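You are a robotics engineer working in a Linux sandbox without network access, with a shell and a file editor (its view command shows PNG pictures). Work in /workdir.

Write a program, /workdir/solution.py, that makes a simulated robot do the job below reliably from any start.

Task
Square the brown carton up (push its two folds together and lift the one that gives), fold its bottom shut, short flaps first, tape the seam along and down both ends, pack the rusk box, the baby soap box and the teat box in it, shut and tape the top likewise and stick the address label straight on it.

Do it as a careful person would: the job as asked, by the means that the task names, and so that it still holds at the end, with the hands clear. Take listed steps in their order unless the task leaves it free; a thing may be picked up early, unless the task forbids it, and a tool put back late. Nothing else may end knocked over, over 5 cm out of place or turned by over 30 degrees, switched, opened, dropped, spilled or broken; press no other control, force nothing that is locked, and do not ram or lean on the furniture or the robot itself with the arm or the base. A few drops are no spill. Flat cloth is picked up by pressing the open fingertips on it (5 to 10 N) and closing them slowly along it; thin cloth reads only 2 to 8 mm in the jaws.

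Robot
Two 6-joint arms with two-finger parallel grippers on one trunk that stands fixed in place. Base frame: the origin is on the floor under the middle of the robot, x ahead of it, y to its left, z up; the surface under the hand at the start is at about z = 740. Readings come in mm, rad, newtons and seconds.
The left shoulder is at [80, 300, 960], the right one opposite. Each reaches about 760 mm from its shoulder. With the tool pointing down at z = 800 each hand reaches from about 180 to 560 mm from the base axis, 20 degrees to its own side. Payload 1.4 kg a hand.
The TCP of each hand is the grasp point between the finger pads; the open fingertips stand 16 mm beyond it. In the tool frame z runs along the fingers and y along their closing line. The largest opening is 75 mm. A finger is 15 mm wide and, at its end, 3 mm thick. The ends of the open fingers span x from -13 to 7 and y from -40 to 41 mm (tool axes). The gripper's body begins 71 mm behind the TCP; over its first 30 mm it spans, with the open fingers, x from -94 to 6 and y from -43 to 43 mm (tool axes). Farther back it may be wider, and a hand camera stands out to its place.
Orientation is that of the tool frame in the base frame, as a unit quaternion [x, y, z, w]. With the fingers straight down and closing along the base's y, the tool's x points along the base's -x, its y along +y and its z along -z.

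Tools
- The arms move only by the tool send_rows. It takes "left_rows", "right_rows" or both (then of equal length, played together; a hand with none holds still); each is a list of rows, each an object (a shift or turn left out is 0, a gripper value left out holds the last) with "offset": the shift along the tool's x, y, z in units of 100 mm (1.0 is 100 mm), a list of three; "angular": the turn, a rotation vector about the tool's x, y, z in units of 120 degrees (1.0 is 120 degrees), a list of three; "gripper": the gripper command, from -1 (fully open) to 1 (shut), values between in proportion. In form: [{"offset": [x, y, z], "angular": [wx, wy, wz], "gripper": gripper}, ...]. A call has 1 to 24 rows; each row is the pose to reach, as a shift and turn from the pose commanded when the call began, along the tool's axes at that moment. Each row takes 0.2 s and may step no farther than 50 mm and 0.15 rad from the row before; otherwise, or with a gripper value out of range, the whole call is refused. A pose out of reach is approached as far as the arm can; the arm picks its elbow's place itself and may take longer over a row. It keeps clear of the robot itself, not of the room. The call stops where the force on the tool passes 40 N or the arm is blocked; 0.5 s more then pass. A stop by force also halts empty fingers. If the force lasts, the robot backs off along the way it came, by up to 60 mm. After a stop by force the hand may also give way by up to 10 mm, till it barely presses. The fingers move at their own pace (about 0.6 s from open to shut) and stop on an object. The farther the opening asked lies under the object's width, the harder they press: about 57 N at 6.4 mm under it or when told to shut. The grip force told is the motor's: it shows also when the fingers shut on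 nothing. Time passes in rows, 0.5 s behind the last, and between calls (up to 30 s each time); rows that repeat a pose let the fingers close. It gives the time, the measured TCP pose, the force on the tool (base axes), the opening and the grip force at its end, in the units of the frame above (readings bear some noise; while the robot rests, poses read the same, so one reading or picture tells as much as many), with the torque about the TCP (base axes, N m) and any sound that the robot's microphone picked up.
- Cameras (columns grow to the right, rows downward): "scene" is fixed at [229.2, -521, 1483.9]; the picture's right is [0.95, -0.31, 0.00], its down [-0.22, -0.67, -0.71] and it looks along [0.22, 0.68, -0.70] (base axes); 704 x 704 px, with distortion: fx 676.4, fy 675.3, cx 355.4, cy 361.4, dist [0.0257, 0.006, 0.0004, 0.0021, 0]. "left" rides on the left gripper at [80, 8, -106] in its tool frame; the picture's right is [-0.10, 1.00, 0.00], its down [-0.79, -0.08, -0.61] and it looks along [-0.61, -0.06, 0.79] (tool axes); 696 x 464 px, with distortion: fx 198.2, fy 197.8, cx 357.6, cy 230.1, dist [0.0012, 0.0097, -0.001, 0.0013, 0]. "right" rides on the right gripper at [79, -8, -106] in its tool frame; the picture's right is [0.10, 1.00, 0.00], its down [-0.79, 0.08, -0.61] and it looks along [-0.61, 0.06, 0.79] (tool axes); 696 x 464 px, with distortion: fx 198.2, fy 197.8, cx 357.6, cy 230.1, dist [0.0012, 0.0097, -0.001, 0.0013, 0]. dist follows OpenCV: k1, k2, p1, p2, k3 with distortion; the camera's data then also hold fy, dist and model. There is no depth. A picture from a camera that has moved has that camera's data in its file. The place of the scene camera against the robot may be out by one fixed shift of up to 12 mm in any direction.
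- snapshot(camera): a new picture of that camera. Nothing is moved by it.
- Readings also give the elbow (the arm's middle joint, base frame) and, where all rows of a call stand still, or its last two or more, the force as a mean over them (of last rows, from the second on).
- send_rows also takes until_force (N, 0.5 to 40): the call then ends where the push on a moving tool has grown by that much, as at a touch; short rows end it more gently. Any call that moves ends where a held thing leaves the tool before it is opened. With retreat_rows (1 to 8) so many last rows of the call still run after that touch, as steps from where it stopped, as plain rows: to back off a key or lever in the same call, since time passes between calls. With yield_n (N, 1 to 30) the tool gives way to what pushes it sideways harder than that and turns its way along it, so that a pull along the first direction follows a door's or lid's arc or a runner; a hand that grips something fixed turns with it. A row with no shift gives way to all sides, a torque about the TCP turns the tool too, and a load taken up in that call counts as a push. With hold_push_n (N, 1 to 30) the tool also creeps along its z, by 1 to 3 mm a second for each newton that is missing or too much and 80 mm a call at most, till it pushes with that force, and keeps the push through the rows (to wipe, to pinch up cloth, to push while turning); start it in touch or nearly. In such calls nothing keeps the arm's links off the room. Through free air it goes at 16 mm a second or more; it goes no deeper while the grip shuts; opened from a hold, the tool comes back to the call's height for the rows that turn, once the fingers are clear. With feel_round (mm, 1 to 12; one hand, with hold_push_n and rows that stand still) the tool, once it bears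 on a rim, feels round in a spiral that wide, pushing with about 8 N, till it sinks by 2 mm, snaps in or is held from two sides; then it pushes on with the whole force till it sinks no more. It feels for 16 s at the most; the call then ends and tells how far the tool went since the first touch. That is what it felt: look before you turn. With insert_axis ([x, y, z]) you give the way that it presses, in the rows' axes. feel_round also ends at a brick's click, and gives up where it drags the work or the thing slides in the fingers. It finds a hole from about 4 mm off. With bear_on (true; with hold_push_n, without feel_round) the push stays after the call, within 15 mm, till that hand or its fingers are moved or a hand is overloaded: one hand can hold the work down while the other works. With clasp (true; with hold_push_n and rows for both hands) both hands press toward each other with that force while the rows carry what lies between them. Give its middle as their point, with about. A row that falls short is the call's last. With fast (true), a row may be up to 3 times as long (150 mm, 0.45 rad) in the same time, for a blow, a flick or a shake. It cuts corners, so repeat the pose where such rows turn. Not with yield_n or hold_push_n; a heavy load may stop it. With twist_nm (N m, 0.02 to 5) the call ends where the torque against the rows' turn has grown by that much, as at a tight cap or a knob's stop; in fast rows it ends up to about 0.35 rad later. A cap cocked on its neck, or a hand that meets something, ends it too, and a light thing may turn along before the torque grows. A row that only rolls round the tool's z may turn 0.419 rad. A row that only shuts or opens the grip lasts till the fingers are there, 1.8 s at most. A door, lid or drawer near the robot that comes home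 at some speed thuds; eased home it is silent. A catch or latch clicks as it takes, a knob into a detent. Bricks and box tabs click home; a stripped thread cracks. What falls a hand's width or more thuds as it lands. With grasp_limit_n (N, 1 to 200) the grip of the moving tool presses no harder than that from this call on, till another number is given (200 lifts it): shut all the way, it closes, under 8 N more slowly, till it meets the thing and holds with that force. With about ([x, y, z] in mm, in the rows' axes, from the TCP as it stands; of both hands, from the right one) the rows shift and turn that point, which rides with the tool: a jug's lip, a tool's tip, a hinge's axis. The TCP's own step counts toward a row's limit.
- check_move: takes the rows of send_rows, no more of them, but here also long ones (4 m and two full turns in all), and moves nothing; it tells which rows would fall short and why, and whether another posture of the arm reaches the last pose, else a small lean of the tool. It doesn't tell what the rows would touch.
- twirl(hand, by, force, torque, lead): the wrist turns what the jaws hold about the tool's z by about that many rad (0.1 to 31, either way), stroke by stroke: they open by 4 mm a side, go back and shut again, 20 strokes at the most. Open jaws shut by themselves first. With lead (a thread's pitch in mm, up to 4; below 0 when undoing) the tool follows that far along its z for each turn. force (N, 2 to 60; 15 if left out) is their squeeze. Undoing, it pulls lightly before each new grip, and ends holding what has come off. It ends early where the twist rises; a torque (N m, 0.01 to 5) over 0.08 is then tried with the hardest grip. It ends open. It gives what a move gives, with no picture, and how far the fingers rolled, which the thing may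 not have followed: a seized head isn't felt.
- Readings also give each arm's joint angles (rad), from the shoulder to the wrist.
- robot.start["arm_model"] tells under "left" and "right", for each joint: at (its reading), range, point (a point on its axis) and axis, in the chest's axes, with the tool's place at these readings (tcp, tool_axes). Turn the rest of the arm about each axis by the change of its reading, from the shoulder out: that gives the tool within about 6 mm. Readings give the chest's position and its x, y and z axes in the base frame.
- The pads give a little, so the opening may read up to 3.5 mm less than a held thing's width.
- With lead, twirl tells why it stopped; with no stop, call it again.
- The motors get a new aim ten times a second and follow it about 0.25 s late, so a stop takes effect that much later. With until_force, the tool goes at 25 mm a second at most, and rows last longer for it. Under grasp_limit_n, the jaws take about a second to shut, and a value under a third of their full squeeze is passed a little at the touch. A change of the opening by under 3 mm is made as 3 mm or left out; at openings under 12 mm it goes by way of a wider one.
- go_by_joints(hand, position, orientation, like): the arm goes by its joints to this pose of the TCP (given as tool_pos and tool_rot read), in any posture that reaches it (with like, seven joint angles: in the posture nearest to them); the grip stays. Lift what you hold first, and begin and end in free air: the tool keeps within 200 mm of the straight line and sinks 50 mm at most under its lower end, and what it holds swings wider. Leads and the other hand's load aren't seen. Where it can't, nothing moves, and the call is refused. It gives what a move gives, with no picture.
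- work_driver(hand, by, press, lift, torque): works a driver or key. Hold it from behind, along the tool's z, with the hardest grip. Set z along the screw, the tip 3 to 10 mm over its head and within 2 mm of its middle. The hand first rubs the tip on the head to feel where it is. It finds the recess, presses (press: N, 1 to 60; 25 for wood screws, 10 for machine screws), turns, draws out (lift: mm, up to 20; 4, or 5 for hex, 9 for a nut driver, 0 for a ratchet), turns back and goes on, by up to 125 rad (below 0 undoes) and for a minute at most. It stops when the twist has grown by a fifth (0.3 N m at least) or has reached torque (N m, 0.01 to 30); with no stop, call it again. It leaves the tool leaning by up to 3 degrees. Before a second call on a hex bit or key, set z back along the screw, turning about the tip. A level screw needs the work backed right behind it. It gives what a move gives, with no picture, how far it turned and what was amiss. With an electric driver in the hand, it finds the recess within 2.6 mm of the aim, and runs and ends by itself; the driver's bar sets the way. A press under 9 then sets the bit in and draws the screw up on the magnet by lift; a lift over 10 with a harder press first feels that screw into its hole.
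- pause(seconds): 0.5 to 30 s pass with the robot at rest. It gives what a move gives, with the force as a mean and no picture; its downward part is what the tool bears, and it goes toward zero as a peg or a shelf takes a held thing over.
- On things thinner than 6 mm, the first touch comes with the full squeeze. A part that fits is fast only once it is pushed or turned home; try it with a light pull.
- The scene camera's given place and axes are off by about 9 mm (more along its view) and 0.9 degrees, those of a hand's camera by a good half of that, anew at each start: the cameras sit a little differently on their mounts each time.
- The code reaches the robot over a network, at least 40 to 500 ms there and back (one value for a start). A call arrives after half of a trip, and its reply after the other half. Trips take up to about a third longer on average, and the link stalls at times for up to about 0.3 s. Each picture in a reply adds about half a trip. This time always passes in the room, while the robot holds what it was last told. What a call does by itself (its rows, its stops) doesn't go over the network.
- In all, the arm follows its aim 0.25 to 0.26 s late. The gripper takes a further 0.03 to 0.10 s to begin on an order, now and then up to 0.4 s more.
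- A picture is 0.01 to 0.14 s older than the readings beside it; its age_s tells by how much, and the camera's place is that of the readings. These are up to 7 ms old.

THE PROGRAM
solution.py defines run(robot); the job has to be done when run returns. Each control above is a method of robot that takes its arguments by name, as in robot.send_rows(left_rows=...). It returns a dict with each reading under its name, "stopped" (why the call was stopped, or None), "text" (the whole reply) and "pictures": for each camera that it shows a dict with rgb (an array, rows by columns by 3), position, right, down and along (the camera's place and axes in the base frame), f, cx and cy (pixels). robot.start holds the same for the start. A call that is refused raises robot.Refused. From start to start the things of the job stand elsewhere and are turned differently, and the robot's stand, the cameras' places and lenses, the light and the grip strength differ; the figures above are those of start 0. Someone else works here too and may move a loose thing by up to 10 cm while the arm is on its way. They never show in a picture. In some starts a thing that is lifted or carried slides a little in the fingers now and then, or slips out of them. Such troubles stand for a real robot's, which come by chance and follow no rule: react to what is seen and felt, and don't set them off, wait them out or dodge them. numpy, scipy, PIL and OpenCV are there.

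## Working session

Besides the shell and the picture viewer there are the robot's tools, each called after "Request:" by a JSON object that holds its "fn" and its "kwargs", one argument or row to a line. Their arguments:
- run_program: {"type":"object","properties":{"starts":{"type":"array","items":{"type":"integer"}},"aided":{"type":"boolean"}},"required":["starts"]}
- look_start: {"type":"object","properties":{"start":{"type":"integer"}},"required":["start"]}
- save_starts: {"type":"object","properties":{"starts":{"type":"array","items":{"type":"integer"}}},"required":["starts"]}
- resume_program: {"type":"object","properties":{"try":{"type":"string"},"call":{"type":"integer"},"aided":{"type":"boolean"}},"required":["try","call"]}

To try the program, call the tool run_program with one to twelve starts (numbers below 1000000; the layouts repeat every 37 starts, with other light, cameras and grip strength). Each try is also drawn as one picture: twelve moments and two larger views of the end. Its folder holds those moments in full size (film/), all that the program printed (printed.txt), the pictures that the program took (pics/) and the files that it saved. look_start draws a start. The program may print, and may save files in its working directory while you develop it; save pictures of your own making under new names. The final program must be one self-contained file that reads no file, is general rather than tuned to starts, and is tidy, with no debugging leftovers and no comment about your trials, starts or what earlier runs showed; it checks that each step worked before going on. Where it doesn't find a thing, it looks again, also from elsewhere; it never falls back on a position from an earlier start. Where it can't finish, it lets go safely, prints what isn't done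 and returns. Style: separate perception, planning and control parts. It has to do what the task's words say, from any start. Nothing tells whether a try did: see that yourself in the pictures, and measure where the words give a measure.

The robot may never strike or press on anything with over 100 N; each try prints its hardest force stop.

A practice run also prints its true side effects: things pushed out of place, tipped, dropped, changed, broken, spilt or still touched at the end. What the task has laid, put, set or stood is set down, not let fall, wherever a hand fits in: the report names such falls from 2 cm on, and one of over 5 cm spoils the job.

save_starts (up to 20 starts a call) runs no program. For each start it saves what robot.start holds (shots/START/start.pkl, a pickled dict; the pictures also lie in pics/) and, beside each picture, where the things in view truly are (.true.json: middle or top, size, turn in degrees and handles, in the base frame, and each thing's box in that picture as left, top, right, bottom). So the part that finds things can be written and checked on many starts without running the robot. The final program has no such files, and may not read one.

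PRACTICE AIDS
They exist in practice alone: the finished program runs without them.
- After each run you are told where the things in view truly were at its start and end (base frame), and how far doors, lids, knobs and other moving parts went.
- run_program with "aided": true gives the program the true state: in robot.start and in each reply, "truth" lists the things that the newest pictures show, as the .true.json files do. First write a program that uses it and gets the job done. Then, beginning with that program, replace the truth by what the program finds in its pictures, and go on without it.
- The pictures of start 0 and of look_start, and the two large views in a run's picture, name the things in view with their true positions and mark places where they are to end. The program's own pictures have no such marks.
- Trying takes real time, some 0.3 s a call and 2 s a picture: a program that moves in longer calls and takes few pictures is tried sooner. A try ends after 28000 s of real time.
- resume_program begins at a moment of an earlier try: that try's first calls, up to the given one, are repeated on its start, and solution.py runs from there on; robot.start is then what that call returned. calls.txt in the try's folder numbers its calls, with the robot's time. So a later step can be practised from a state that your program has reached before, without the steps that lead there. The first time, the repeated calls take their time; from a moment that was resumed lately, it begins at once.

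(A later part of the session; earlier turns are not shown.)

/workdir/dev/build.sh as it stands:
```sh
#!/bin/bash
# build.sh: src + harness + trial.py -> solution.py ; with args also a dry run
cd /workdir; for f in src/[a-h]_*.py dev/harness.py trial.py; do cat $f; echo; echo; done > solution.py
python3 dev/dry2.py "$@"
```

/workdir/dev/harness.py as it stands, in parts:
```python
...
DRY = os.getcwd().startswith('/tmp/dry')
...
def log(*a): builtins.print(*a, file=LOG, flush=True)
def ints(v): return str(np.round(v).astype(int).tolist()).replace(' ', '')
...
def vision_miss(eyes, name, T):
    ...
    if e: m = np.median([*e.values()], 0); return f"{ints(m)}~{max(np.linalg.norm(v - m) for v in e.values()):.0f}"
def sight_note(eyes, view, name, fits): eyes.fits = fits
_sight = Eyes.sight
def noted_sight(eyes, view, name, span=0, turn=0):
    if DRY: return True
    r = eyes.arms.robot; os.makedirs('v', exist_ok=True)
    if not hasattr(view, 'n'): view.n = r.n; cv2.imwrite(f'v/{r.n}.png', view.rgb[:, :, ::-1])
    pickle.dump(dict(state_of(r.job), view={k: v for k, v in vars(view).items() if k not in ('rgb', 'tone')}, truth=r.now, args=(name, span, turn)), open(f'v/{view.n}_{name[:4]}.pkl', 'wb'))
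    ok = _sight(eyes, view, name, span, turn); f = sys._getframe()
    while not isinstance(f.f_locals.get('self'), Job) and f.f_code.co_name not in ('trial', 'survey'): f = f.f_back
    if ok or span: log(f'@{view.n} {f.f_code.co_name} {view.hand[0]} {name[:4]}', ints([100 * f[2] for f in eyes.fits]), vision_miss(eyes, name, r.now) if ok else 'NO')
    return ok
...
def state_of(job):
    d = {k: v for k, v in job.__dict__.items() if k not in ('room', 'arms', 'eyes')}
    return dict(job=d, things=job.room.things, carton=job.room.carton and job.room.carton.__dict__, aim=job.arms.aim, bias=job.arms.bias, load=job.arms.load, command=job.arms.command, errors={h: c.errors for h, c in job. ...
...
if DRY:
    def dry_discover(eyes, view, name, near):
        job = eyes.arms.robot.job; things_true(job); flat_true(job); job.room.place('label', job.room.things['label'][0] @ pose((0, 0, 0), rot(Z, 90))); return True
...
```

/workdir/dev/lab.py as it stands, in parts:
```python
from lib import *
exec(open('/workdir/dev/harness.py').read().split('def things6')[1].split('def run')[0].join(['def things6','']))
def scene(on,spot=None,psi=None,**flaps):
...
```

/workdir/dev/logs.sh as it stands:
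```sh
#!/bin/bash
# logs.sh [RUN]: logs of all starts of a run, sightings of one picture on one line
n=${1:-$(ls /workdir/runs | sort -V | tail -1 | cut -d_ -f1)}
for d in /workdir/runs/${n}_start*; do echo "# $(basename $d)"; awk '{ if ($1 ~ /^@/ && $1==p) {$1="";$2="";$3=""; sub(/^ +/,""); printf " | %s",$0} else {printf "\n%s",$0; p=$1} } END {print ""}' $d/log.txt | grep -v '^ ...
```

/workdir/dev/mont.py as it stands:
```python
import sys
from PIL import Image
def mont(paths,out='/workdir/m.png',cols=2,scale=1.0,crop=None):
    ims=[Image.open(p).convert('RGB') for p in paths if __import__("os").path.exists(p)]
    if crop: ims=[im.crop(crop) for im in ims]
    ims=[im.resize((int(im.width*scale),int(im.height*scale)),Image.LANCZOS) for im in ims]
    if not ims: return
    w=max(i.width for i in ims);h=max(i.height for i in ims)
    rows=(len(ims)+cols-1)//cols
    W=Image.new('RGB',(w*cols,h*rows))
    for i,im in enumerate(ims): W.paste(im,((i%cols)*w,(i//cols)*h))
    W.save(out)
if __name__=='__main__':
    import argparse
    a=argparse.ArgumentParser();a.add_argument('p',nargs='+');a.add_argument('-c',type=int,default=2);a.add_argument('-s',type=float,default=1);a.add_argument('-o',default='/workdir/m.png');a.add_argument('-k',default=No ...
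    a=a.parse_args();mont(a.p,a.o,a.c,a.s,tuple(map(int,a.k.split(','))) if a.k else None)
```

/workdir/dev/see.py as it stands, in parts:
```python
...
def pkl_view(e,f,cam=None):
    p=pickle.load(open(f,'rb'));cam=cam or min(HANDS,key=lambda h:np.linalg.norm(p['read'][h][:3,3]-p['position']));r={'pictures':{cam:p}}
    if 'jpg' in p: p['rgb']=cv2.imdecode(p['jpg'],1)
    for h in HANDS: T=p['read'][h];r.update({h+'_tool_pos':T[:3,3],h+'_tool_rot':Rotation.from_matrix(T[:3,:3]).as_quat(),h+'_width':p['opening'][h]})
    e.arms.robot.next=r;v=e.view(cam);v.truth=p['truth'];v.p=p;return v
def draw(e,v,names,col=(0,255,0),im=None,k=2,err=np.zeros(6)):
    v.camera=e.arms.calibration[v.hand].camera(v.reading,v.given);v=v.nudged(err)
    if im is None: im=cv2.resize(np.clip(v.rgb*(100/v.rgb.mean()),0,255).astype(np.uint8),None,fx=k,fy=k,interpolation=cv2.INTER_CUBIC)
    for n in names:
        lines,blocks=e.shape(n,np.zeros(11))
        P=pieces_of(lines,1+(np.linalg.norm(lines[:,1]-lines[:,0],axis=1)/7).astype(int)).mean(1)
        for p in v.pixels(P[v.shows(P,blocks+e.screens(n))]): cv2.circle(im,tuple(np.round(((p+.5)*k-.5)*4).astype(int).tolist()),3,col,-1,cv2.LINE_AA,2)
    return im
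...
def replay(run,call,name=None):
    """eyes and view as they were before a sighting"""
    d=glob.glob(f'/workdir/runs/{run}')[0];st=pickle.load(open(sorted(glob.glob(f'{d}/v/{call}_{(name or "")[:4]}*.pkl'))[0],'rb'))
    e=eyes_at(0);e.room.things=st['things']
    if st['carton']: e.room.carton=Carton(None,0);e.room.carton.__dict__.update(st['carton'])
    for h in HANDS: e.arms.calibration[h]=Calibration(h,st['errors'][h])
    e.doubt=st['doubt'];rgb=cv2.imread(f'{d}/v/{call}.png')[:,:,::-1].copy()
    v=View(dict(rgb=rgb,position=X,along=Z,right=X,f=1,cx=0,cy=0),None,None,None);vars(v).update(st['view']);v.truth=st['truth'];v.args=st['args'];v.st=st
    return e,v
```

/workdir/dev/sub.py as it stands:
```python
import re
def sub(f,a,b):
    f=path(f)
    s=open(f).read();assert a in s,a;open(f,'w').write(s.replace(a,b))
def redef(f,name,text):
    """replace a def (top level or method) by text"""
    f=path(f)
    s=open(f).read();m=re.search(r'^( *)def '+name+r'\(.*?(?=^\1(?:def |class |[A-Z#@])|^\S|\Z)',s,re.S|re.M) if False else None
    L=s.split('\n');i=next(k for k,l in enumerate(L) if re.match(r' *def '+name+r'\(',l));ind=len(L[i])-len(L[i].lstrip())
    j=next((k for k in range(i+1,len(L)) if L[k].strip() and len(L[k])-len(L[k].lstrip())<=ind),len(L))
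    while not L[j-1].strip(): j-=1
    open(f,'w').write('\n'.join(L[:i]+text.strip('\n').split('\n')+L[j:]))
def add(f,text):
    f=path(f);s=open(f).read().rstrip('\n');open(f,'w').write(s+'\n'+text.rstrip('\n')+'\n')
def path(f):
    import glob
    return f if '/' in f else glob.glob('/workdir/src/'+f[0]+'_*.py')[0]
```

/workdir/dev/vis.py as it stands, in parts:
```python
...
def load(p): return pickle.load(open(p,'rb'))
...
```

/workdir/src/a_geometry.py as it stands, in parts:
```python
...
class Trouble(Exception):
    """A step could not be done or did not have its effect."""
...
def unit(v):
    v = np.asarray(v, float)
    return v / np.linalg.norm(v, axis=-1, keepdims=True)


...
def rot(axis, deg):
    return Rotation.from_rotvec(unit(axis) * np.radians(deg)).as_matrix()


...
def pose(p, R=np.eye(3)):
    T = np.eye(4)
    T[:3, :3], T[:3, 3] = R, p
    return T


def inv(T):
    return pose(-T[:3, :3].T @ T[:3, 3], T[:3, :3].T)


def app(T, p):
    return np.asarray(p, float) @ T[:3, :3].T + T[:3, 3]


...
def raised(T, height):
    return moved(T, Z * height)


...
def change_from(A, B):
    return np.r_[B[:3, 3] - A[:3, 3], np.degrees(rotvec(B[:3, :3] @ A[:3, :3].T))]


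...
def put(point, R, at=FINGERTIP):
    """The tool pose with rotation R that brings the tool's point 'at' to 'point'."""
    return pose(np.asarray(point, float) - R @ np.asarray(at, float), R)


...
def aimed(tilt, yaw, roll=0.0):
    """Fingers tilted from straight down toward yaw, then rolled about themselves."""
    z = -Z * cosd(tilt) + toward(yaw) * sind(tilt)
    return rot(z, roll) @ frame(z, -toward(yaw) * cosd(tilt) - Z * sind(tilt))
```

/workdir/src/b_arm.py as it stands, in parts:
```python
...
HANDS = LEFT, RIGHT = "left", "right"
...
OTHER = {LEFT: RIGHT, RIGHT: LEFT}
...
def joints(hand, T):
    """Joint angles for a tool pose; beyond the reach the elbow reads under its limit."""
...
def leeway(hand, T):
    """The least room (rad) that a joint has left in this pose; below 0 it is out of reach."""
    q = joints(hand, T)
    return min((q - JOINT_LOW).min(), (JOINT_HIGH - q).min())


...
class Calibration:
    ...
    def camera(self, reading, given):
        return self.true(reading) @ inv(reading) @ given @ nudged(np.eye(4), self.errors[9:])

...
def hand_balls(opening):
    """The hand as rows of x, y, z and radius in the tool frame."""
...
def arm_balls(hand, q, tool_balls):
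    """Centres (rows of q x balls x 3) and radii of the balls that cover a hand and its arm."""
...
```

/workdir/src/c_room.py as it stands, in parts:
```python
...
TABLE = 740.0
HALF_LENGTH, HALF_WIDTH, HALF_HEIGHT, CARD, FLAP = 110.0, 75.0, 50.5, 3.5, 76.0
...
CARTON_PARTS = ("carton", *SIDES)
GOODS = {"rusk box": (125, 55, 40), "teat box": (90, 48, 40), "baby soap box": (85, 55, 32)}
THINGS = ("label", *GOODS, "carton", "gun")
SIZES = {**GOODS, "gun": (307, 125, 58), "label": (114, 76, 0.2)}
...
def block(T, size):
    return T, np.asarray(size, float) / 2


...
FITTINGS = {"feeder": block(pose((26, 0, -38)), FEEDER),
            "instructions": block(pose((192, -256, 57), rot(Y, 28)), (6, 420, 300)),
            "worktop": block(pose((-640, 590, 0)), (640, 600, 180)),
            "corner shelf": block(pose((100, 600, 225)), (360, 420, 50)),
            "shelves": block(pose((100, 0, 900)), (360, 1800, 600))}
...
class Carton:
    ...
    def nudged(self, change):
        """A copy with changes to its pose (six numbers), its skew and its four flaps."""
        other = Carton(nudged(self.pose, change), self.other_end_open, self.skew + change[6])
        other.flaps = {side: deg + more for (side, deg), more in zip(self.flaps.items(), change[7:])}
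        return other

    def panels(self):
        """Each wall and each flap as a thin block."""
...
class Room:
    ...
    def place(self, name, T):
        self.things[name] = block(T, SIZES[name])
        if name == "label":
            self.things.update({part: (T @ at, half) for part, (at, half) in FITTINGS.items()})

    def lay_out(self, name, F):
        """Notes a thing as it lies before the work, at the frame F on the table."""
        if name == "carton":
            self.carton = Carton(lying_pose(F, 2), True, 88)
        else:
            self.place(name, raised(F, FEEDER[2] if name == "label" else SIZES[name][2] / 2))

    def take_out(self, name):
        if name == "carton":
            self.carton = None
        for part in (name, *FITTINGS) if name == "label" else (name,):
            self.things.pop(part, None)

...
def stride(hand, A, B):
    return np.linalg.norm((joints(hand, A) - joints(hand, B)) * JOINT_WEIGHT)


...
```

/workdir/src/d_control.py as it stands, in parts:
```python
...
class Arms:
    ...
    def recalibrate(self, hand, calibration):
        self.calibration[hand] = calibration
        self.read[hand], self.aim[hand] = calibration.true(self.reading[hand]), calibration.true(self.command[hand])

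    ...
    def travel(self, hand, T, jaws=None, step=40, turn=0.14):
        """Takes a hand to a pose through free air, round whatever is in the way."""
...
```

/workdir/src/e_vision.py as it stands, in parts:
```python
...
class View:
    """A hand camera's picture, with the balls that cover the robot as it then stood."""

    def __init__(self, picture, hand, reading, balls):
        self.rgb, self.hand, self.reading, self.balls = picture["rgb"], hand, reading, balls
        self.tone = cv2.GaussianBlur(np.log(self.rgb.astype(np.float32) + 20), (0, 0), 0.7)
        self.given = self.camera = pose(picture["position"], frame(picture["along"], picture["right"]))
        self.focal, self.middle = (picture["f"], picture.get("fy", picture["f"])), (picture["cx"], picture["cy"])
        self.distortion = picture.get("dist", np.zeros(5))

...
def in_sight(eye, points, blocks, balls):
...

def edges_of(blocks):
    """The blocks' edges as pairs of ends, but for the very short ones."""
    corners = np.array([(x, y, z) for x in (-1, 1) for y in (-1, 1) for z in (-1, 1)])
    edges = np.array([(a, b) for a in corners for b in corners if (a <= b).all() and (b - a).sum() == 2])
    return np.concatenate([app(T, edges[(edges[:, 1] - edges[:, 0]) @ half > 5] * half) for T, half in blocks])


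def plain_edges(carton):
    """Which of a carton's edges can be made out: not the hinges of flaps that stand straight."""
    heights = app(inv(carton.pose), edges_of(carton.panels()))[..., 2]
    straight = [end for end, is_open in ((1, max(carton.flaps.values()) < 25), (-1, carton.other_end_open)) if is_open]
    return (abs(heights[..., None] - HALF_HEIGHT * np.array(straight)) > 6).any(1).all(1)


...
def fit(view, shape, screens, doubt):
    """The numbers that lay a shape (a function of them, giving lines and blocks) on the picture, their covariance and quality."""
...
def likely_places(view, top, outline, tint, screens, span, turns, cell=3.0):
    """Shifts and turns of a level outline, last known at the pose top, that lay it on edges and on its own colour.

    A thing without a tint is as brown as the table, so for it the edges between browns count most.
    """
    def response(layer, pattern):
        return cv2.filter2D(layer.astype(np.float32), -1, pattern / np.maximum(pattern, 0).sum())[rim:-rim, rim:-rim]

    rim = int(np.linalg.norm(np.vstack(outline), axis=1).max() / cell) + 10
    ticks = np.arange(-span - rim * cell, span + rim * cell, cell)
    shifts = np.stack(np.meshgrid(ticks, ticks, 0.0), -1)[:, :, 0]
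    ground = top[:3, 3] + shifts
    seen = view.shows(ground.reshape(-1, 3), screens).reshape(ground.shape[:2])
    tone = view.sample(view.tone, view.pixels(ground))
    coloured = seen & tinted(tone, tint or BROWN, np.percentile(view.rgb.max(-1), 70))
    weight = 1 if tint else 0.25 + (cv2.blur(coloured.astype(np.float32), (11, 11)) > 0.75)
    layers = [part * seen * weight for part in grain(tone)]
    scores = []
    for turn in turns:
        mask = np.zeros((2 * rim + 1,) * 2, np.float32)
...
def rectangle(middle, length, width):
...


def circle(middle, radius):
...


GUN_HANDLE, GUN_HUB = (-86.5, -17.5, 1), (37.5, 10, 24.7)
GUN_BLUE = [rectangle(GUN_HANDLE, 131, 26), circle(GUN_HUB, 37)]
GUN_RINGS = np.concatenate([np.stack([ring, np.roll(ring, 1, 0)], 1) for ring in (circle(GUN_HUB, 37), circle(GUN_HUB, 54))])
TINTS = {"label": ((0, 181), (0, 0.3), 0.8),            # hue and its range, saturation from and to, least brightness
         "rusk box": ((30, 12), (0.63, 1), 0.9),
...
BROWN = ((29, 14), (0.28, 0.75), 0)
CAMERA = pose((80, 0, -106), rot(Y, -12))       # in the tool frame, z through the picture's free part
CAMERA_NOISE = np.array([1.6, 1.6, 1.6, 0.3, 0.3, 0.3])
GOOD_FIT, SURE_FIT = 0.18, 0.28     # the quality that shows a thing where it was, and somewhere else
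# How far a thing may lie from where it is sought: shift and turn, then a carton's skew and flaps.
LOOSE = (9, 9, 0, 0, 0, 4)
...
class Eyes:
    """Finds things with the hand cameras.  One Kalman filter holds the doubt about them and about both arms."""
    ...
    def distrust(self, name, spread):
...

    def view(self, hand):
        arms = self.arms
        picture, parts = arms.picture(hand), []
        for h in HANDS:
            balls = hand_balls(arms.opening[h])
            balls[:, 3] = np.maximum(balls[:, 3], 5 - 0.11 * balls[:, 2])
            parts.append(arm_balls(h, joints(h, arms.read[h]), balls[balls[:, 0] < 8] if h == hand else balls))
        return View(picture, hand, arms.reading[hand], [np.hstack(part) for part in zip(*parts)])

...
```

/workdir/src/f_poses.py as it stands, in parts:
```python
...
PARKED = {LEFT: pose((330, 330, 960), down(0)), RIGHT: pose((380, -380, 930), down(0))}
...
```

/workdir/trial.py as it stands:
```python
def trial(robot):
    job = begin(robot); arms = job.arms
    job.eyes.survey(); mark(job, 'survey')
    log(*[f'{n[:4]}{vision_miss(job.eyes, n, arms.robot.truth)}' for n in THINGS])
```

Request:
{"fn": "run_program", "kwargs": {
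  "starts": [10,30,1],
  "aided": true
}}

```text
start 10: the program ran to its end; ended at 106 s after 48 calls; force stops 0; side effects: none; picture: runs/080_start10/film.png
truly, at the start (base frame, mm): brown carton middle [481.0, -77.0, 742.0], turned -88.0 degrees; rusk box middle [391.0, 176.0, 760.0], turned -92.0 degrees; brown carton inside top [437.0, -78.0, 818.0], turned -88.0 degrees; baby soap box middle [491.0, 170.0, 756.0], turned -90.0 degrees; teat box middle [443.0, 323.0, 760.0], turned 154.0 degrees; address label middle [620.0, 190.0, 815.0], turned -90.0 degrees; brown carton left bottom flap middle [395.0, -44.0, 748.0], turned to 0.0 degrees (shut 90.0, open 0.0); brown carton front bottom flap middle [393.0, -80.0, 742.0], turned to 0.0 degrees (shut 90.0, open 0.0); cooktop dial middle [70.0, 609.0, 887.0], turned to 210.0 degrees (shut 210.0, open 0.0); brown carton back bottom flap middle [398.0, -229.0, 751.0], turned to 0.0 degrees (shut 90.0, open 0.0); brown carton left wall middle [480.0, -41.0, 748.0], turned to 2.0 degrees (shut 90.0, open 0.0); brown carton right bottom flap middle [403.0, -264.0, 744.0], turned to -0.0 degrees (shut 90.0, open 0.0); brown carton back wall middle [486.0, -226.0, 751.0], turned to 178.0 degrees (shut 90.0, open 0.0); brown carton right wall middle [488.0, -262.0, 744.0], turned to 2.0 degrees (shut 90.0, open 0.0); brown carton left top flap middle [565.0, -38.0, 748.0], turned to 0.0 degrees (shut 90.0, open 0.0); brown carton front top flap middle [570.0, -73.0, 742.0], turned to 0.0 degrees (shut 90.0, open 0.0)
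truly, at the end (base frame, mm): brown carton middle [481.0, -77.0, 742.0], turned -88.0 degrees; rusk box middle [391.0, 176.0, 760.0], turned -92.0 degrees; brown carton inside top [437.0, -78.0, 818.0], turned -88.0 degrees; baby soap box middle [491.0, 170.0, 756.0], turned -90.0 degrees; teat box middle [443.0, 323.0, 760.0], turned 154.0 degrees; address label middle [620.0, 190.0, 815.0], turned -90.0 degrees; brown carton right bottom flap middle [403.0, -264.0, 744.0], turned to -0.0 degrees (shut 90.0, open 0.0); brown carton back bottom flap middle [398.0, -229.0, 751.0], turned to 0.0 degrees (shut 90.0, open 0.0); brown carton right wall middle [488.0, -262.0, 744.0], turned to 2.0 degrees (shut 90.0, open 0.0); brown carton back wall middle [486.0, -226.0, 751.0], turned to 178.0 degrees (shut 90.0, open 0.0); blue tape gun middle [538.0, -485.0, 769.0], turned 14.0 degrees; brown carton right top flap middle [573.0, -258.0, 744.0], turned to -0.0 degrees (shut 90.0, open 0.0); brown carton back top flap middle [575.0, -223.0, 751.0], turned to 0.0 degrees (shut 90.0, open 0.0); brown carton front bottom flap middle [393.0, -80.0, 742.0], turned to 0.0 degrees (shut 90.0, open 0.0); brown carton left bottom flap middle [395.0, -44.0, 748.0], turned to 0.0 degrees (shut 90.0, open 0.0); brown carton left wall middle [480.0, -41.0, 748.0], turned to 2.0 degrees (shut 90.0, open 0.0)
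truly, parts that move: brown carton left bottom flap turns from 90 (shut) to 0 (open) degrees: 0 at the start, 0 to 0 on the way, 0 at the end; brown carton front bottom flap turns from 90 (shut) to 0 (open) degrees: 0 at the start, 0 to 0 on the way, 0 at the end; cooktop dial turns from 210 (shut) to 0 (open) degrees: 210 at the start, 210 to 210 on the way, 210 at the end; brown carton back bottom flap turns from 90 (shut) to 0 (open) degrees: 0 at the start, 0 to 0 on the way, 0 at the end; brown carton left wall turns from 90 (shut) to 0 (open) degrees: 2 at the start, 2 to 2 on the way, 2 at the end; brown carton right bottom flap turns from 90 (shut) to 0 (open) degrees: -0 at the start, -0 to -0 on the way, -0 at the end; brown carton back wall turns from 90 (shut) to 0 (open) degrees: 178 at the start, 178 to 178 on the way, 178 at the end; brown carton right wall turns from 90 (shut) to 0 (open) degrees: 2 at the start, 2 to 2 on the way, 2 at the end

start 30: the program ran to its end; ended at 117 s after 37 calls; force stops 0; side effects: none; picture: runs/080_start30/film.png
truly, at the start (base frame, mm): brown carton middle [384.0, -52.0, 742.0], turned -89.0 degrees; rusk box middle [262.0, 172.0, 760.0], turned -82.0 degrees; brown carton inside top [339.0, -52.0, 818.0], turned -89.0 degrees; baby soap box middle [391.0, 170.0, 756.0], turned -90.0 degrees; teat box middle [399.0, 297.0, 760.0], turned 49.0 degrees; address label middle [520.0, 190.0, 815.0], turned -90.0 degrees; brown carton left bottom flap middle [299.0, -18.0, 748.0], turned to 0.0 degrees (shut 90.0, open 0.0); brown carton front bottom flap middle [295.0, -53.0, 742.0], turned to 0.0 degrees (shut 90.0, open 0.0); brown carton left wall middle [384.0, -17.0, 748.0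], turned to 2.0 degrees (shut 90.0, open 0.0); brown carton back bottom flap middle [297.0, -203.0, 751.0], turned to 0.0 degrees (shut 90.0, open 0.0); brown carton back wall middle [386.0, -202.0, 751.0], turned to 178.0 degrees (shut 90.0, open 0.0); brown carton left top flap middle [468.0, -16.0, 748.0], turned to 0.0 degrees (shut 90.0, open 0.0); brown carton front top flap middle [473.0, -51.0, 742.0], turned to 0.0 degrees (shut 90.0, open 0.0); label feeder middle [546.0, 190.0, 777.0], turned -90.0 degrees; brown carton back top flap middle [475.0, -201.0, 751.0], turned to 0.0 degrees (shut 90.0, open 0.0)
truly, at the end (base frame, mm): brown carton middle [384.0, -52.0, 742.0], turned -89.0 degrees; rusk box middle [262.0, 172.0, 760.0], turned -82.0 degrees; brown carton inside top [339.0, -52.0, 818.0], turned -89.0 degrees; baby soap box middle [391.0, 170.0, 756.0], turned -90.0 degrees; teat box middle [399.0, 297.0, 760.0], turned 49.0 degrees; address label middle [520.0, 190.0, 815.0], turned -90.0 degrees; label feeder middle [546.0, 190.0, 777.0], turned -90.0 degrees; blue tape gun middle [402.0, -472.0, 769.0], turned 13.0 degrees; brown carton back bottom flap middle [297.0, -203.0, 751.0], turned to 0.0 degrees (shut 90.0, open 0.0); brown carton left bottom flap middle [299.0, -18.0, 748.0], turned to 0.0 degrees (shut 90.0, open 0.0); brown carton left wall middle [384.0, -17.0, 748.0], turned to 2.0 degrees (shut 90.0, open 0.0); brown carton left top flap middle [468.0, -16.0, 748.0], turned to 0.0 degrees (shut 90.0, open 0.0); brown carton back wall middle [386.0, -202.0, 751.0], turned to 178.0 degrees (shut 90.0, open 0.0); brown carton front bottom flap middle [295.0, -53.0, 742.0], turned to 0.0 degrees (shut 90.0, open 0.0)
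truly, parts that move: brown carton left bottom flap turns from 90 (shut) to 0 (open) degrees: 0 at the start, 0 to 0 on the way, 0 at the end; brown carton front bottom flap turns from 90 (shut) to 0 (open) degrees: 0 at the start, 0 to 0 on the way, 0 at the end; brown carton left wall turns from 90 (shut) to 0 (open) degrees: 2 at the start, 2 to 2 on the way, 2 at the end; brown carton back bottom flap turns from 90 (shut) to 0 (open) degrees: 0 at the start, 0 to 0 on the way, 0 at the end; brown carton back wall turns from 90 (shut) to 0 (open) degrees: 178 at the start, 178 to 178 on the way, 178 at the end; brown carton left top flap turns from 90 (shut) to 0 (open) degrees: 0 at the start, 0 to 0 on the way, 0 at the end; brown carton front top flap turns from 90 (shut) to 0 (open) degrees: 0 at the start, 0 to 0 on the way, 0 at the end; brown carton back top flap turns from 90 (shut) to 0 (open) degrees: 0 at the start, 0 to 0 on the way, 0 at the end

start 1: the program ran to its end; ended at 45 s after 15 calls; force stops 0; side effects: none; picture: runs/080_start1/film.png
truly, at the start (base frame, mm): brown carton middle [312.0, -163.0, 742.0], turned -135.0 degrees; rusk box middle [385.0, 76.0, 760.0], turned -127.0 degrees; brown carton inside top [280.0, -132.0, 818.0], turned -135.0 degrees; baby soap box middle [467.0, -15.0, 756.0], turned -135.0 degrees; teat box middle [554.0, 120.0, 760.0], turned -138.0 degrees; address label middle [573.0, -92.0, 815.0], turned -135.0 degrees; brown carton front top flap middle [375.0, -226.0, 742.0], turned to 0.0 degrees (shut 90.0, open 0.0); brown carton left top flap middle [397.0, -199.0, 748.0], turned to 0.0 degrees (shut 90.0, open 0.0); brown carton left wall middle [337.0, -139.0,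 748.0], turned to 2.0 degrees (shut 90.0, open 0.0); brown carton back top flap middle [269.0, -332.0, 751.0], turned to 0.0 degrees (shut 90.0, open 0.0); brown carton back wall middle [206.0, -269.0, 751.0], turned to 178.0 degrees (shut 90.0, open 0.0); brown carton left bottom flap middle [277.0, -79.0, 748.0], turned to 0.0 degrees (shut 90.0, open 0.0); brown carton front bottom flap middle [249.0, -101.0, 742.0], turned to 0.0 degrees (shut 90.0, open 0.0); brown carton back bottom flap middle [143.0, -207.0, 751.0], turned to 0.0 degrees (shut 90.0, open 0.0); carton leaflet middle [518.0, -472.0, 873.0], turned -134.0 degrees; label feeder middle [591.0, -110.0, 777.0], turned -135.0 degrees
truly, at the end (base frame, mm): brown carton middle [312.0, -163.0, 742.0], turned -135.0 degrees; rusk box middle [385.0, 76.0, 760.0], turned -127.0 degrees; brown carton inside top [280.0, -132.0, 818.0], turned -135.0 degrees; baby soap box middle [467.0, -15.0, 756.0], turned -135.0 degrees; teat box middle [554.0, 120.0, 760.0], turned -138.0 degrees; address label middle [573.0, -92.0, 815.0], turned -135.0 degrees; carton leaflet middle [518.0, -472.0, 873.0], turned -134.0 degrees; brown carton back top flap middle [269.0, -332.0, 751.0], turned to 0.0 degrees (shut 90.0, open 0.0); brown carton front top flap middle [375.0, -226.0, 742.0], turned to 0.0 degrees (shut 90.0, open 0.0); brown carton left top flap middle [397.0, -199.0, 748.0], turned to 0.0 degrees (shut 90.0, open 0.0); brown carton back wall middle [206.0, -269.0, 751.0], turned to 178.0 degrees (shut 90.0, open 0.0); brown carton left wall middle [337.0, -139.0, 748.0], turned to 2.0 degrees (shut 90.0, open 0.0); brown carton back bottom flap middle [143.0, -207.0, 751.0], turned to 0.0 degrees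 (shut 90.0, open 0.0); brown carton front bottom flap middle [249.0, -101.0, 742.0], turned to 0.0 degrees (shut 90.0, open 0.0); brown carton left bottom flap middle [277.0, -79.0, 748.0], turned to 0.0 degrees (shut 90.0, open 0.0); label feeder middle [591.0, -110.0, 777.0], turned -135.0 degrees
truly, parts that move: brown carton front top flap turns from 90 (shut) to 0 (open) degrees: 0 at the start, 0 to 0 on the way, 0 at the end; brown carton left top flap turns from 90 (shut) to 0 (open) degrees: 0 at the start, 0 to 0 on the way, 0 at the end; brown carton left wall turns from 90 (shut) to 0 (open) degrees: 2 at the start, 2 to 2 on the way, 2 at the end; brown carton back top flap turns from 90 (shut) to 0 (open) degrees: 0 at the start, 0 to 0 on the way, 0 at the end; brown carton back wall turns from 90 (shut) to 0 (open) degrees: 178 at the start, 178 to 178 on the way, 178 at the end; brown carton left bottom flap turns from 90 (shut) to 0 (open) degrees: 0 at the start, 0 to 0 on the way, 0 at the end; brown carton front bottom flap turns from 90 (shut) to 0 (open) degrees: 0 at the start, 0 to 0 on the way, 0 at the end; brown carton back bottom flap turns from 90 (shut) to 0 (open) degrees: 0 at the start, 0 to 0 on the way, 0 at the end
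```

```bash
cd /workdir && dev/logs.sh
```

```text
# 080_start1
@3 survey l labe [7,28,29,20] [49,317,0]5 | rusk [7,15,11,10,25] NO | teat [8,42,9] [4,-15,0]-0 | baby [6] NO | cart [4,13,3,6,5,15] NO | gun [5] NO
@6 survey r labe [24] [49,316,0]4 | rusk [5,36] [-2,7,0]2 | baby [4,41] [3,11,0]4 | cart [5,27,25,17,12,20] NO | gun [7] NO
@8 survey r labe [26] [50,311,0]3 | teat [28] [5,-15,0]-0 | rusk [52] [0,5,0]2 | baby [51] [3,9,0]3 | cart [0,11,39,20,16,21] [3,-3,0]~4 | gun [5] NO
@10 survey r cart [50] [0,-3,0]~3 | gun [17,43,33,30,27] [2,-7,0]1
@13 survey l labe [26] [48,312,0]1 | teat [34] [5,-15,0]-1 | cart [24] [1,-5,0]~2
@15 survey l labe [18] [48,315,0]0 | teat [32] [8,-10,0]-1 | rusk [29] [0,4,0]1 | baby [37] [1,6,0]2 | cart [25] [1,-5,0]~2
== survey: call 15 t 45
labe[47,316,0]0 rusk[0,4,0]1 teat[7,-9,0]-0 baby[1,6,0]2 cart[1,-5,0]~2 gun[2,-8,0]0
# 080_start10
@3 survey l labe [37,34] [-205,72,0]-3 | rusk [8] NO | teat [19,12] NO | baby [8] NO | cart [18,8,9,10,3,13] NO | gun [4] NO
@6 survey r labe [32] [-204,73,0]-2 | rusk [9,15,15] NO | teat [7] NO | baby [3,42,42,11,14] [-19,-17,0]1 | cart [36,16,35,10,21,10] [4,-4,0]~6 | gun [8] NO
@8 survey r labe [28] [-202,75,0]-3 | baby [43] [-15,-16,0]0 | cart [38] [0,-6,0]~4 | rusk [10,5,2,7] NO | teat [10] NO | gun [3,46] [2,-5,0]1
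@11 survey r gun [48] [-2,-3,0]0 | rusk [20] NO | teat [15] NO
@14 survey l cart [24] [-1,-2,0]~3 | rusk [10,11,11,3] NO | teat [12,22] NO
@16 survey l rusk [10,16,18,18] NO | teat [13] NO
@18 survey l rusk [13,30,30] [65,-15,0]5 | teat [8,14,14] NO
@21 survey r cart [32] [0,-1,0]~3 | gun [48] [0,-1,0]1 | teat [9] NO
@23 survey r cart [29] [0,-2,0]~3 | gun [31] None | teat [9] NO
@25 survey r cart [31] [0,0,0]~3 | gun [38] None | teat [9] NO
@27 survey r gun [49] None | teat [28] [-358,-795,0]27
@29 survey r baby [33] [-12,-9,0]0 | cart [29] [-1,-1,0]~3 | gun [53] [0,0,0]1
@31 survey r cart [25] [-3,-1,0]~2 | gun [24] None | rusk [18] [68,-12,0]5
@33 survey r labe [24] [-201,78,0]-2 | cart [27] [-1,-2,0]~3 | gun [27] None
@35 survey r baby [32] [-10,-6,0]0 | cart [34] [-3,-2,0]~3 | gun [43] None
@37 survey r baby [36] [-10,-6,0]0 | cart [31] [-2,-2,0]~2 | gun [50] None
@40 survey l rusk [18] [71,-13,0]4
@44 survey l baby [22] [-10,-6,0]0
== survey: call 48 t 106
labe[-201,79,0]-2 rusk[71,-13,0]4 teat[-358,-795,0]27 baby[-10,-6,0]0 cart[-2,-1,0]~3 gun[0,0,0]1
# 080_start30
@3 survey l labe [19,30,33] [62,-23,0]-1 | rusk [6,49,48] [19,6,0]-1 | teat [6,32] [25,7,0]-1 | baby [9,46,46] [20,4,0]-1 | cart [11,24,14,15,12,9] NO | gun [5] NO
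@6 survey r labe [27] [61,-19,0]-0 | rusk [22] [15,5,0]-2 | cart [9,14,18,13,19,12] NO | gun [9] NO
@9 survey r labe [20] [63,-22,0]-1 | cart [4,11,21,11,7,9] NO | gun [5,42] [-11,-24,0]-3
@11 survey r gun [22] [-17,-25,0]-3 | cart [18,16,8,8,8,7] NO
@14 survey l labe [28] [58,-20,0]-2 | rusk [33] [13,7,0]-2 | teat [34] [19,3,0]-3 | baby [36] [14,3,0]-2 | cart [4,7,6,7,6,6] NO
@16 survey l labe [20] [57,-20,0]-1 | rusk [36] [11,6,0]-2 | teat [35] [17,3,0]-3 | baby [50] [12,2,0]-1 | cart [9,8,12,11,8,15] NO
@18 survey l labe [19] [54,-20,0]-1 | rusk [44] [10,5,0]-1 | teat [29] [15,3,0]-2 | baby [42] [11,3,0]-1 | cart [6,7,8,4,5,5] NO
@21 survey r labe [20] [53,-20,0]-1 | rusk [21] [9,5,0]-2 | cart [10,16,15,15,14,18] NO
@23 survey r cart [6,6,10,8,10,4] NO
@25 survey r cart [4,9,11,8,12,6] NO
@27 survey r cart [6,7,9,9,7,8] NO
@29 survey r cart [3,9,6,7,7,9] NO
@31 survey r cart [4,13,17,17,12,16] NO
@33 survey r gun [31] [-17,-22,0]-1 | cart [13,21,12,5,5,6] NO
@35 survey r cart [3,13,11,12,12,8] NO
@37 survey r cart [4,2,4,8,4,20] NO
Traceback (most recent call last):
  File "solution.py", line 1648, in run
  File "solution.py", line 1676, in trial
  File "solution.py", line 953, in survey
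<run_path>.Trouble: not found: carton
```

```bash
cd /workdir/runs && python3 ../dev/mont.py 080_start10/v/{3,6}.png 080_start30/v/{3,6,9,21}.png -c 2 -s .9
```

```text
(no output)
```

View /workdir/m.png

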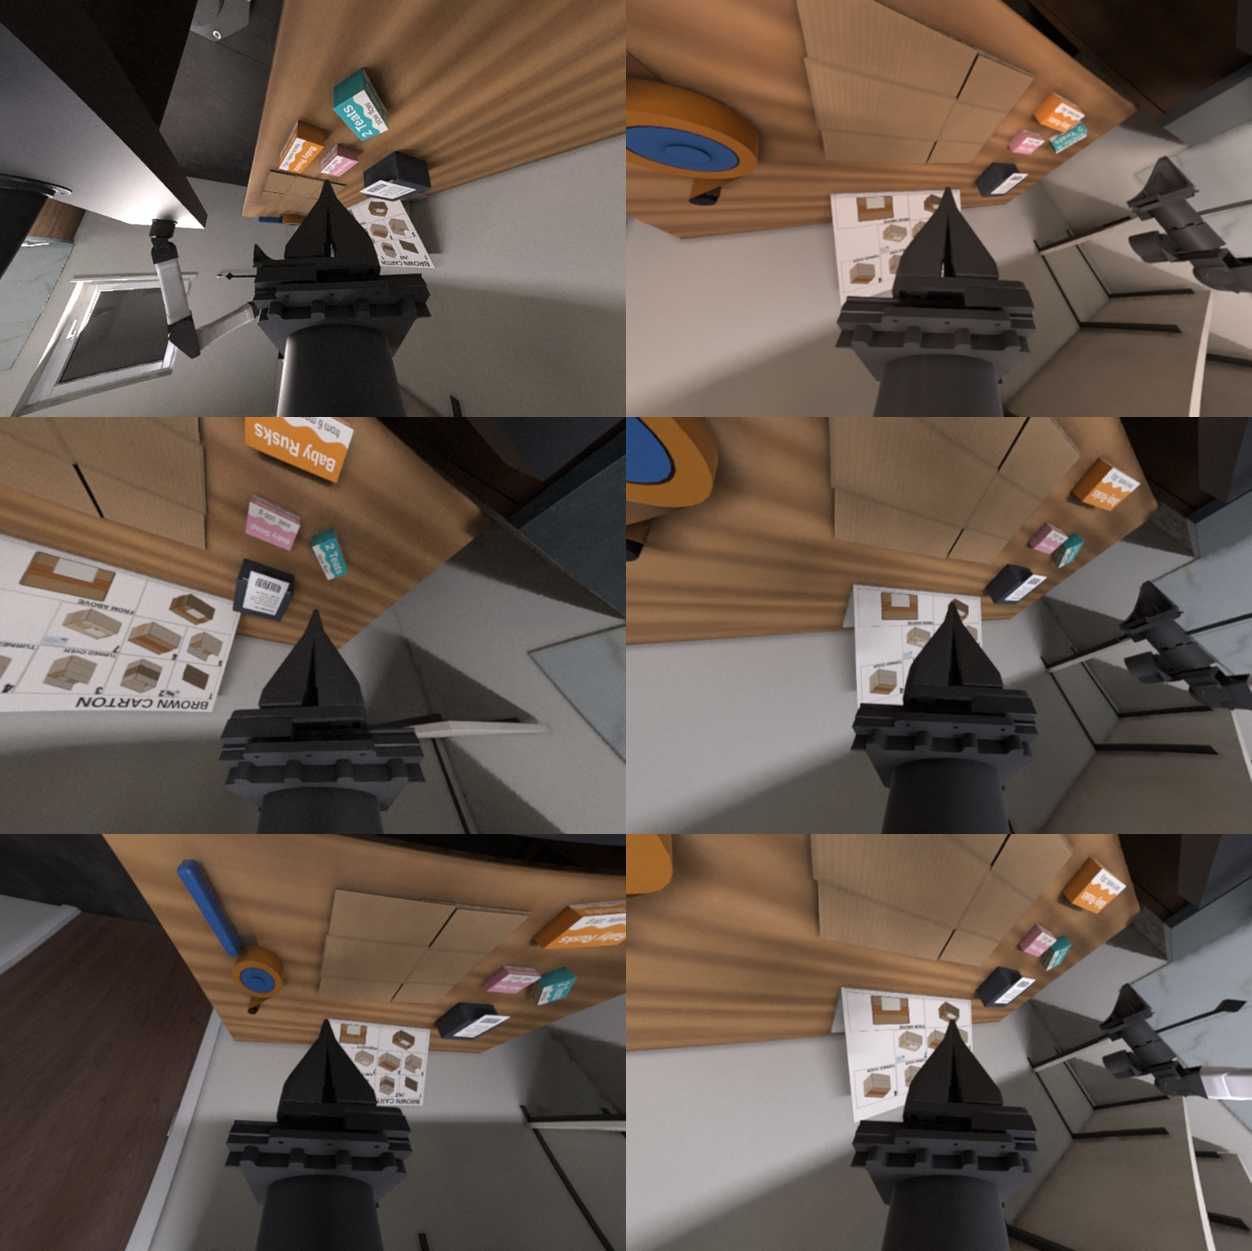

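```bash
cd /workdir && cat > /tmp/e.py <<'E'
import sys;sys.path.insert(0,'/workdir/dev')
from sub import *
s=open(path('e')).read()
s=s[:s.index('    def view(self, hand):')]+'''    def view(self, hand, target):
        arms = self.arms
        picture, parts = arms.picture(hand), []
        for h in HANDS:
            balls = hand_balls(arms.opening[h])
            balls[:, 3] = np.maximum(balls[:, 3], 5 - 0.11 * balls[:, 2])
            parts.append(arm_balls(h, joints(h, arms.read[h]), balls[balls[:, 0] < 8] if h == hand else balls))
        return View(picture, hand, arms.reading[hand], [np.hstack(part) for part in zip(*parts)], target)

    def pose_of(self, name):
        return self.room.carton.pose if name == "carton" else self.room.things[name][0]

    def shape(self, name):
        return carton_shape(self.room.carton) if name == "carton" else rigid_shape(name, self.pose_of(name))

    def extent(self, name):
        """Points spread over a thing."""
        points = self.shape(name)(np.zeros(11))[0].reshape(-1, 3)
        return points[np.unique(np.rint(points / 30), axis=0, return_index=True)[1]]

    def screens(self, name):
        own = CARTON_PARTS if name == "carton" else (name,)
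        return [b for other, b in self.room.blocks().items() if other not in (*own, "table", *FITTINGS) or other == "feeder"]

    def places(self, view, name, span, turn):
        """Changes that take a thing to where the picture seems to show it."""
        if name == "gun":
            top, outline = raised(self.pose_of(name), 18), GUN_BLUE
        else:
            corners = self.shape(name)(np.zeros(11))[0].reshape(-1, 3)
            corners = corners[corners[:, 2] > corners[:, 2].max() - 12]
            middle, size, yaw = cv2.minAreaRect(corners[:, :2].astype(np.float32))
            top, outline = pose((*middle, np.percentile(corners[:, 2], 75)), rot(Z, yaw)), [rectangle(0, *size)]
        return likely_places(view, top, outline, TINTS.get(name), self.screens(name), span,
                             np.arange(-turn, turn + 1, 5 if name == "carton" else 10))

    def match(self, view, name, span, turn):
        """Fits a thing to a picture; tells the quality, and the changes and the doubt that follow from the fit."""
        calibration, slot, shape = self.arms.calibration[view.hand], self.slots[name], self.shape(name)
        view.camera = calibration.camera(view.reading, view.given)
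        effect = np.zeros((len(slot) + 6, len(self.doubt)))
        effect[:-6, slot] = np.eye(len(slot))
        effect[-6:, self.slots[view.hand]] = np.transpose([
            10 * change_from(view.camera, calibration.nudged(step).camera(view.reading, view.given)) for step in np.eye(15) / 10])
        prior = effect @ self.doubt @ effect.T + np.diag(np.r_[np.zeros(len(slot)), CAMERA_NOISE ** 2])
        leaps = [np.pad(leap, (0, len(slot) - 6)) for leap in [np.zeros(6)] + (self.places(view, name, span, turn) if span else [])]
        fits = [(*fit(view, lambda change: shape(leap + change), self.screens(name), prior), leap) for leap in leaps]
        change, posterior, quality, leap = max(fits, key=lambda found: found[2] - LEAP_COST * found[3].any())
        sight_note(self, view, name, fits)
        gain = self.doubt @ effect.T @ np.linalg.pinv(prior, 1e-9, hermitian=True)
        changes = gain @ change
        changes[slot] += leap
        return quality - LEAP_COST * leap.any(), changes, self.doubt - gain @ (prior - posterior) @ gain.T

    def sight(self, views, name, span=0, turn=0):
        """Searches pictures for a thing, so far round their targets, and learns from the best fit; tells if it was seen."""
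        quality, changes, doubt = max((self.match(view, name, span, turn) for view in views), key=lambda found: found[0])
        if quality < GOOD_FIT[name]:
            return False
        self.doubt = doubt
        for other, slot in self.slots.items():
            if other in HANDS:
                self.arms.recalibrate(other, self.arms.calibration[other].nudged(changes[slot]))
            elif other == "carton" and self.room.carton:
                vars(self.room.carton).update(vars(self.room.carton.nudged(changes[slot])))
            elif other in self.room.things:
                self.room.place(other, nudged(self.pose_of(other), changes[slot]))
        return True

    def viewpoints(self, hand, points, name):
        """Free and reachable poses from which the hand's camera sees these points well, the nearest first."""
        def worth(T):
            x, y, z = (app(inv(T), points) - CAMERA_PLACE).T
            eye = app(T, CAMERA_PLACE)
            free = (x < 0.12 * z) & (-x < 0.55 * z + np.minimum(abs(y), 0.5 * z)) & (abs(y) < 1.1 * z)
            return (free * in_sight(eye, points, screens, clearance.other_arm) * unit(eye - points * (1, 1, 0) - TABLE * Z)[:, 2]).mean()

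        arms, middle = self.arms, points.mean(0)
        clearance, screens = arms.clearance(hand), self.screens(name)
        least = 190 + 0.7 * np.linalg.norm(points - middle, axis=1).max()
        turns = [aimed(tilt, yaw, roll) for tilt in (6, 20, 34, 48) for yaw in range(-150, 181, 30) for roll in range(-160, 161, 40)]
        poses = [put(middle, R, CAMERA_PLACE + LINE_OF_SIGHT * distance) for R in turns for distance in (least, least + 80)]
        poses = [(worth(T), T) for T in poses if leeway(hand, T) > 0.17 and clearance(joints(hand, T)).min() > 22]
        enough = max([0.2] + [0.85 * value for value, _ in poses])
        return sorted((T for value, T in poses if value > enough), key=lambda T: stride(hand, T, arms.aim[hand]))

    def views(self, hand, points, name, count, here=False):
        """Pictures of these points: the first from near by, each further one from as different a posture as there is."""
        used, middle = [], (points.min(0) + points.max(0)) / 2
        if here:
            yield self.view(hand, middle)
        poses = self.viewpoints(hand, points, name)
        for _ in poses[:count]:
            used.append(max(poses, key=lambda T: min([stride(hand, T, U) for U in used], default=0)))
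            self.arms.travel(hand, used[-1], jaws=None if len(self.arms.load[hand]) else 0)
            yield self.view(hand, middle)

    def find(self, name, hand, spread=LOOSE, here=False):
        """Looks for a thing round its last place, if need be from several sides; tells its pose."""
        for view in self.views(hand, self.extent(name), name, 4, here):
            self.distrust(name, spread)
            seen = self.sight([view], name, 140, 90 if name in GOODS else 30)
            self.distrust(name, ())
            if seen:
                return self.pose_of(name)
        raise Trouble(f"the {name} is not to be seen")

    def discover(self, views, name):
        """Searches pictures for a thing whose place is not yet known."""
        self.room.lay_out(name, pose(TABLE * Z - 500 * X))
        self.distrust(name, LOOSE)
        if not self.sight(views, name, 230, 90 if name in GOODS else 60):
            self.room.take_out(name)
            return False
        for view in views:
            self.sight([view], name)
        return True

    def survey(self):
        """Finds all things, and calibrates each arm by looking at them from several postures."""
        missing = THINGS
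        for count in (1, 3):
            views = []
            for hand, out, aside in ((LEFT, 450, 260), (LEFT, 450, 0), (RIGHT, 400, -130), (RIGHT, 380, -430), (RIGHT, 100, -540)):
                self.arms.travel(OTHER[hand], PARKED[OTHER[hand]], jaws=0)
                views += self.views(hand, np.vstack([circle((out, aside, TABLE), radius) for radius in (100, 200)]), None, count)
            missing = [name for name in missing if not self.discover(views, name)]
            if not missing:
                break
        else:
            raise Trouble("not found: " + ", ".join(missing))
        for hand in HANDS[::-1]:
            self.arms.travel(OTHER[hand], PARKED[OTHER[hand]], jaws=0)
            for target, count in ("carton", 3), ("label" if hand == LEFT else "gun", 2):
                for view in self.views(hand, self.extent(target), target, count):
                    for name in THINGS:
                        self.sight([view], name)
        for name in THINGS:
            self.distrust(name, ())
'''
open(path('e'),'w').write(s)
sub('e','TINTS = {"label": ((0, 181), (0, 0.3), 0.8), ','''

def rigid_shape(name, T):
    """A function that gives, for a change of a thing's pose, its lines and the blocks of its own that may hide them."""
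    def shape(change):
        if name == "gun":
            blocks = [block(nudged(T, change) @ pose(GUN_HANDLE), (129, 21.3, 26))]
            return np.concatenate([edges_of(blocks), app(nudged(T, change), GUN_RINGS)]), blocks
        blocks = [block(nudged(T, change), SIZES[name])]
        return edges_of(blocks), blocks
    return shape


def carton_shape(carton):
    """The same for the carton, without the hinges of flaps that stand straight."""
    def shape(change):
        blocks = carton.nudged(change).panels()
        return edges_of(blocks)[plain], blocks

    heights = app(inv(carton.pose), edges_of(carton.panels()))[..., 2]
    straight = [end for end, is_open in ((1, max(carton.flaps.values()) < 25), (-1, carton.other_end_open)) if is_open]
    plain = (abs(heights[..., None] - HALF_HEIGHT * np.array(straight)) > 6).any(1).all(1)
    return shape


TINTS = {"label": ((0, 181), (0, 0.3), 0.5), ''')
redef('e','plain_edges','@@');sub('e','@@\n\n\n','')
sub('e','CAMERA = pose((80, 0, -106), rot(Y, -12))       # in the tool frame, z through the picture\'s free part','CAMERA_PLACE, LINE_OF_SIGHT = np.array([80, 0, -106]), rot(Y, -14) @ Z')
sub('e','GOOD_FIT, SURE_FIT = 0.18, 0.28     # the quality that shows a thing where it was, and somewhere else','GOOD_FIT = {**dict.fromkeys(THINGS, 0.22), "label": 0.33}\nLEAP_COST = 0.05        # how much better a fit has to be where a thing is not expected')
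sub('e','reading, balls):\n        self.rgb, self.hand, self.reading, self.balls = picture["rgb"], hand, reading, balls','reading, balls, target):\n        self.rgb, self.hand, self.reading, self.balls, self.target = picture["rgb"], hand, reading, balls, target')
sub('e','''A hand camera's picture, with''','''A hand camera's picture of a target point, with''')
sub('e','ticks, 0.0), -1)[:, :, 0]\n','ticks, 0.0), -1)[:, :, 0] + (view.target - top[:3, 3]) * (1, 1, 0)\n')
sub('e','''    corners = np.array([(x, y, z) for x in (-1, 1) for y in (-1, 1) for z in (-1, 1)])
    edges = np.array([(a, b) for a in corners for b in corners if (a <= b).all() and (b - a).sum() == 2])
    return np.concatenate([app(T, edges[(edges[:, 1] - edges[:, 0]) @ half > 5] * half)''','''    return np.concatenate([app(T, CUBE_EDGES[(CUBE_EDGES[:, 1] - CUBE_EDGES[:, 0]) @ half > 5] * half)''')
sub('e','def edges_of','''CUBE = np.array([(x, y, z) for x in (-1, 1) for y in (-1, 1) for z in (-1, 1)])
CUBE_EDGES = np.array([(a, b) for a in CUBE for b in CUBE if (a <= b).all() and (b - a).sum() == 2])


def edges_of''')
H='/workdir/dev/harness.py'
sub(H,'eyes.fits = fits','eyes.fits.append([100 * f[2] for f in fits])')
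redef(H,'noted_sight','''
def noted_sight(eyes, views, name, span=0, turn=0):
    if DRY: return True
    r = eyes.arms.robot; eyes.fits = []
    for view in views: pickle.dump(dict(state_of(r.job), view={k: v for k, v in vars(view).items() if k not in ('rgb', 'tone')}, truth=view.truth, args=(name, span, turn)), open(f'v/{view.n}_{name[:4]}{span or ""}.pkl', 'wb'))
    ok = _sight(eyes, views, name, span, turn); f = sys._getframe()
    while not isinstance(f.f_locals.get('self'), Job) and f.f_code.co_name not in ('trial', 'survey'): f = f.f_back
    c = eyes.room.carton
    if span: log(f'@{view.n} {f.f_code.co_name} {view.hand[0]} {name[:4]}', ints(eyes.fits[0] if len(views) == 1 else [max(q) for q in eyes.fits]), vision_miss(eyes, name, r.now if len(views) == 1 else r.truth) if ok else 'NO', ints([c.skew, *c.flaps.values()]) if name == 'carton' and len(views) == 1 else '')
    return ok
_view = Eyes.view
def noted_view(eyes, hand, target):
    v = _view(eyes, hand, target); r = eyes.arms.robot; v.n, v.truth = r.n, r.now
    if not DRY: os.makedirs('v', exist_ok=True); cv2.imwrite(f'v/{r.n}.png', v.rgb[:, :, ::-1])
    return v
Eyes.view = noted_view
''')
sub(H,'eyes, view, name, near','eyes, view, name')
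S='/workdir/dev/see.py'
sub(S,'e.view(cam)','e.view(cam,np.array([450,0,740.]))');sub(S,'e.shape(n,np.zeros(11))','e.shape(n)(np.zeros(11))')
sub(S,"*.pkl'))[0]","*.pkl'))[-1]")
E
python3 /tmp/e.py; cat >> trial.py <<'E'
    for h in HANDS: log(h, arms.calibration[h].errors, np.sqrt(job.eyes.doubt.diagonal()[job.eyes.slots[h]])[9:12])
E
S=10 dev/build.sh
```

```text
== survey: call 37 t 76
labe[0,0,0]0 rusk[0,0,0]0 teat[0,0,0]0 baby[0,0,0]0 cart[0,-1,0]~1 gun[100,-9,0]6
left [0. 0. 0. 0. 0. 0. 0. 0. 0. 0. 0. 0. 0. 0. 0.] [3.5 3.5 3.5]
right [0. 0. 0. 0. 0. 0. 0. 0. 0. 0. 0. 0. 0. 0. 0.] [3.5 3.5 3.5]
dry t 76 cpu 4.2
```

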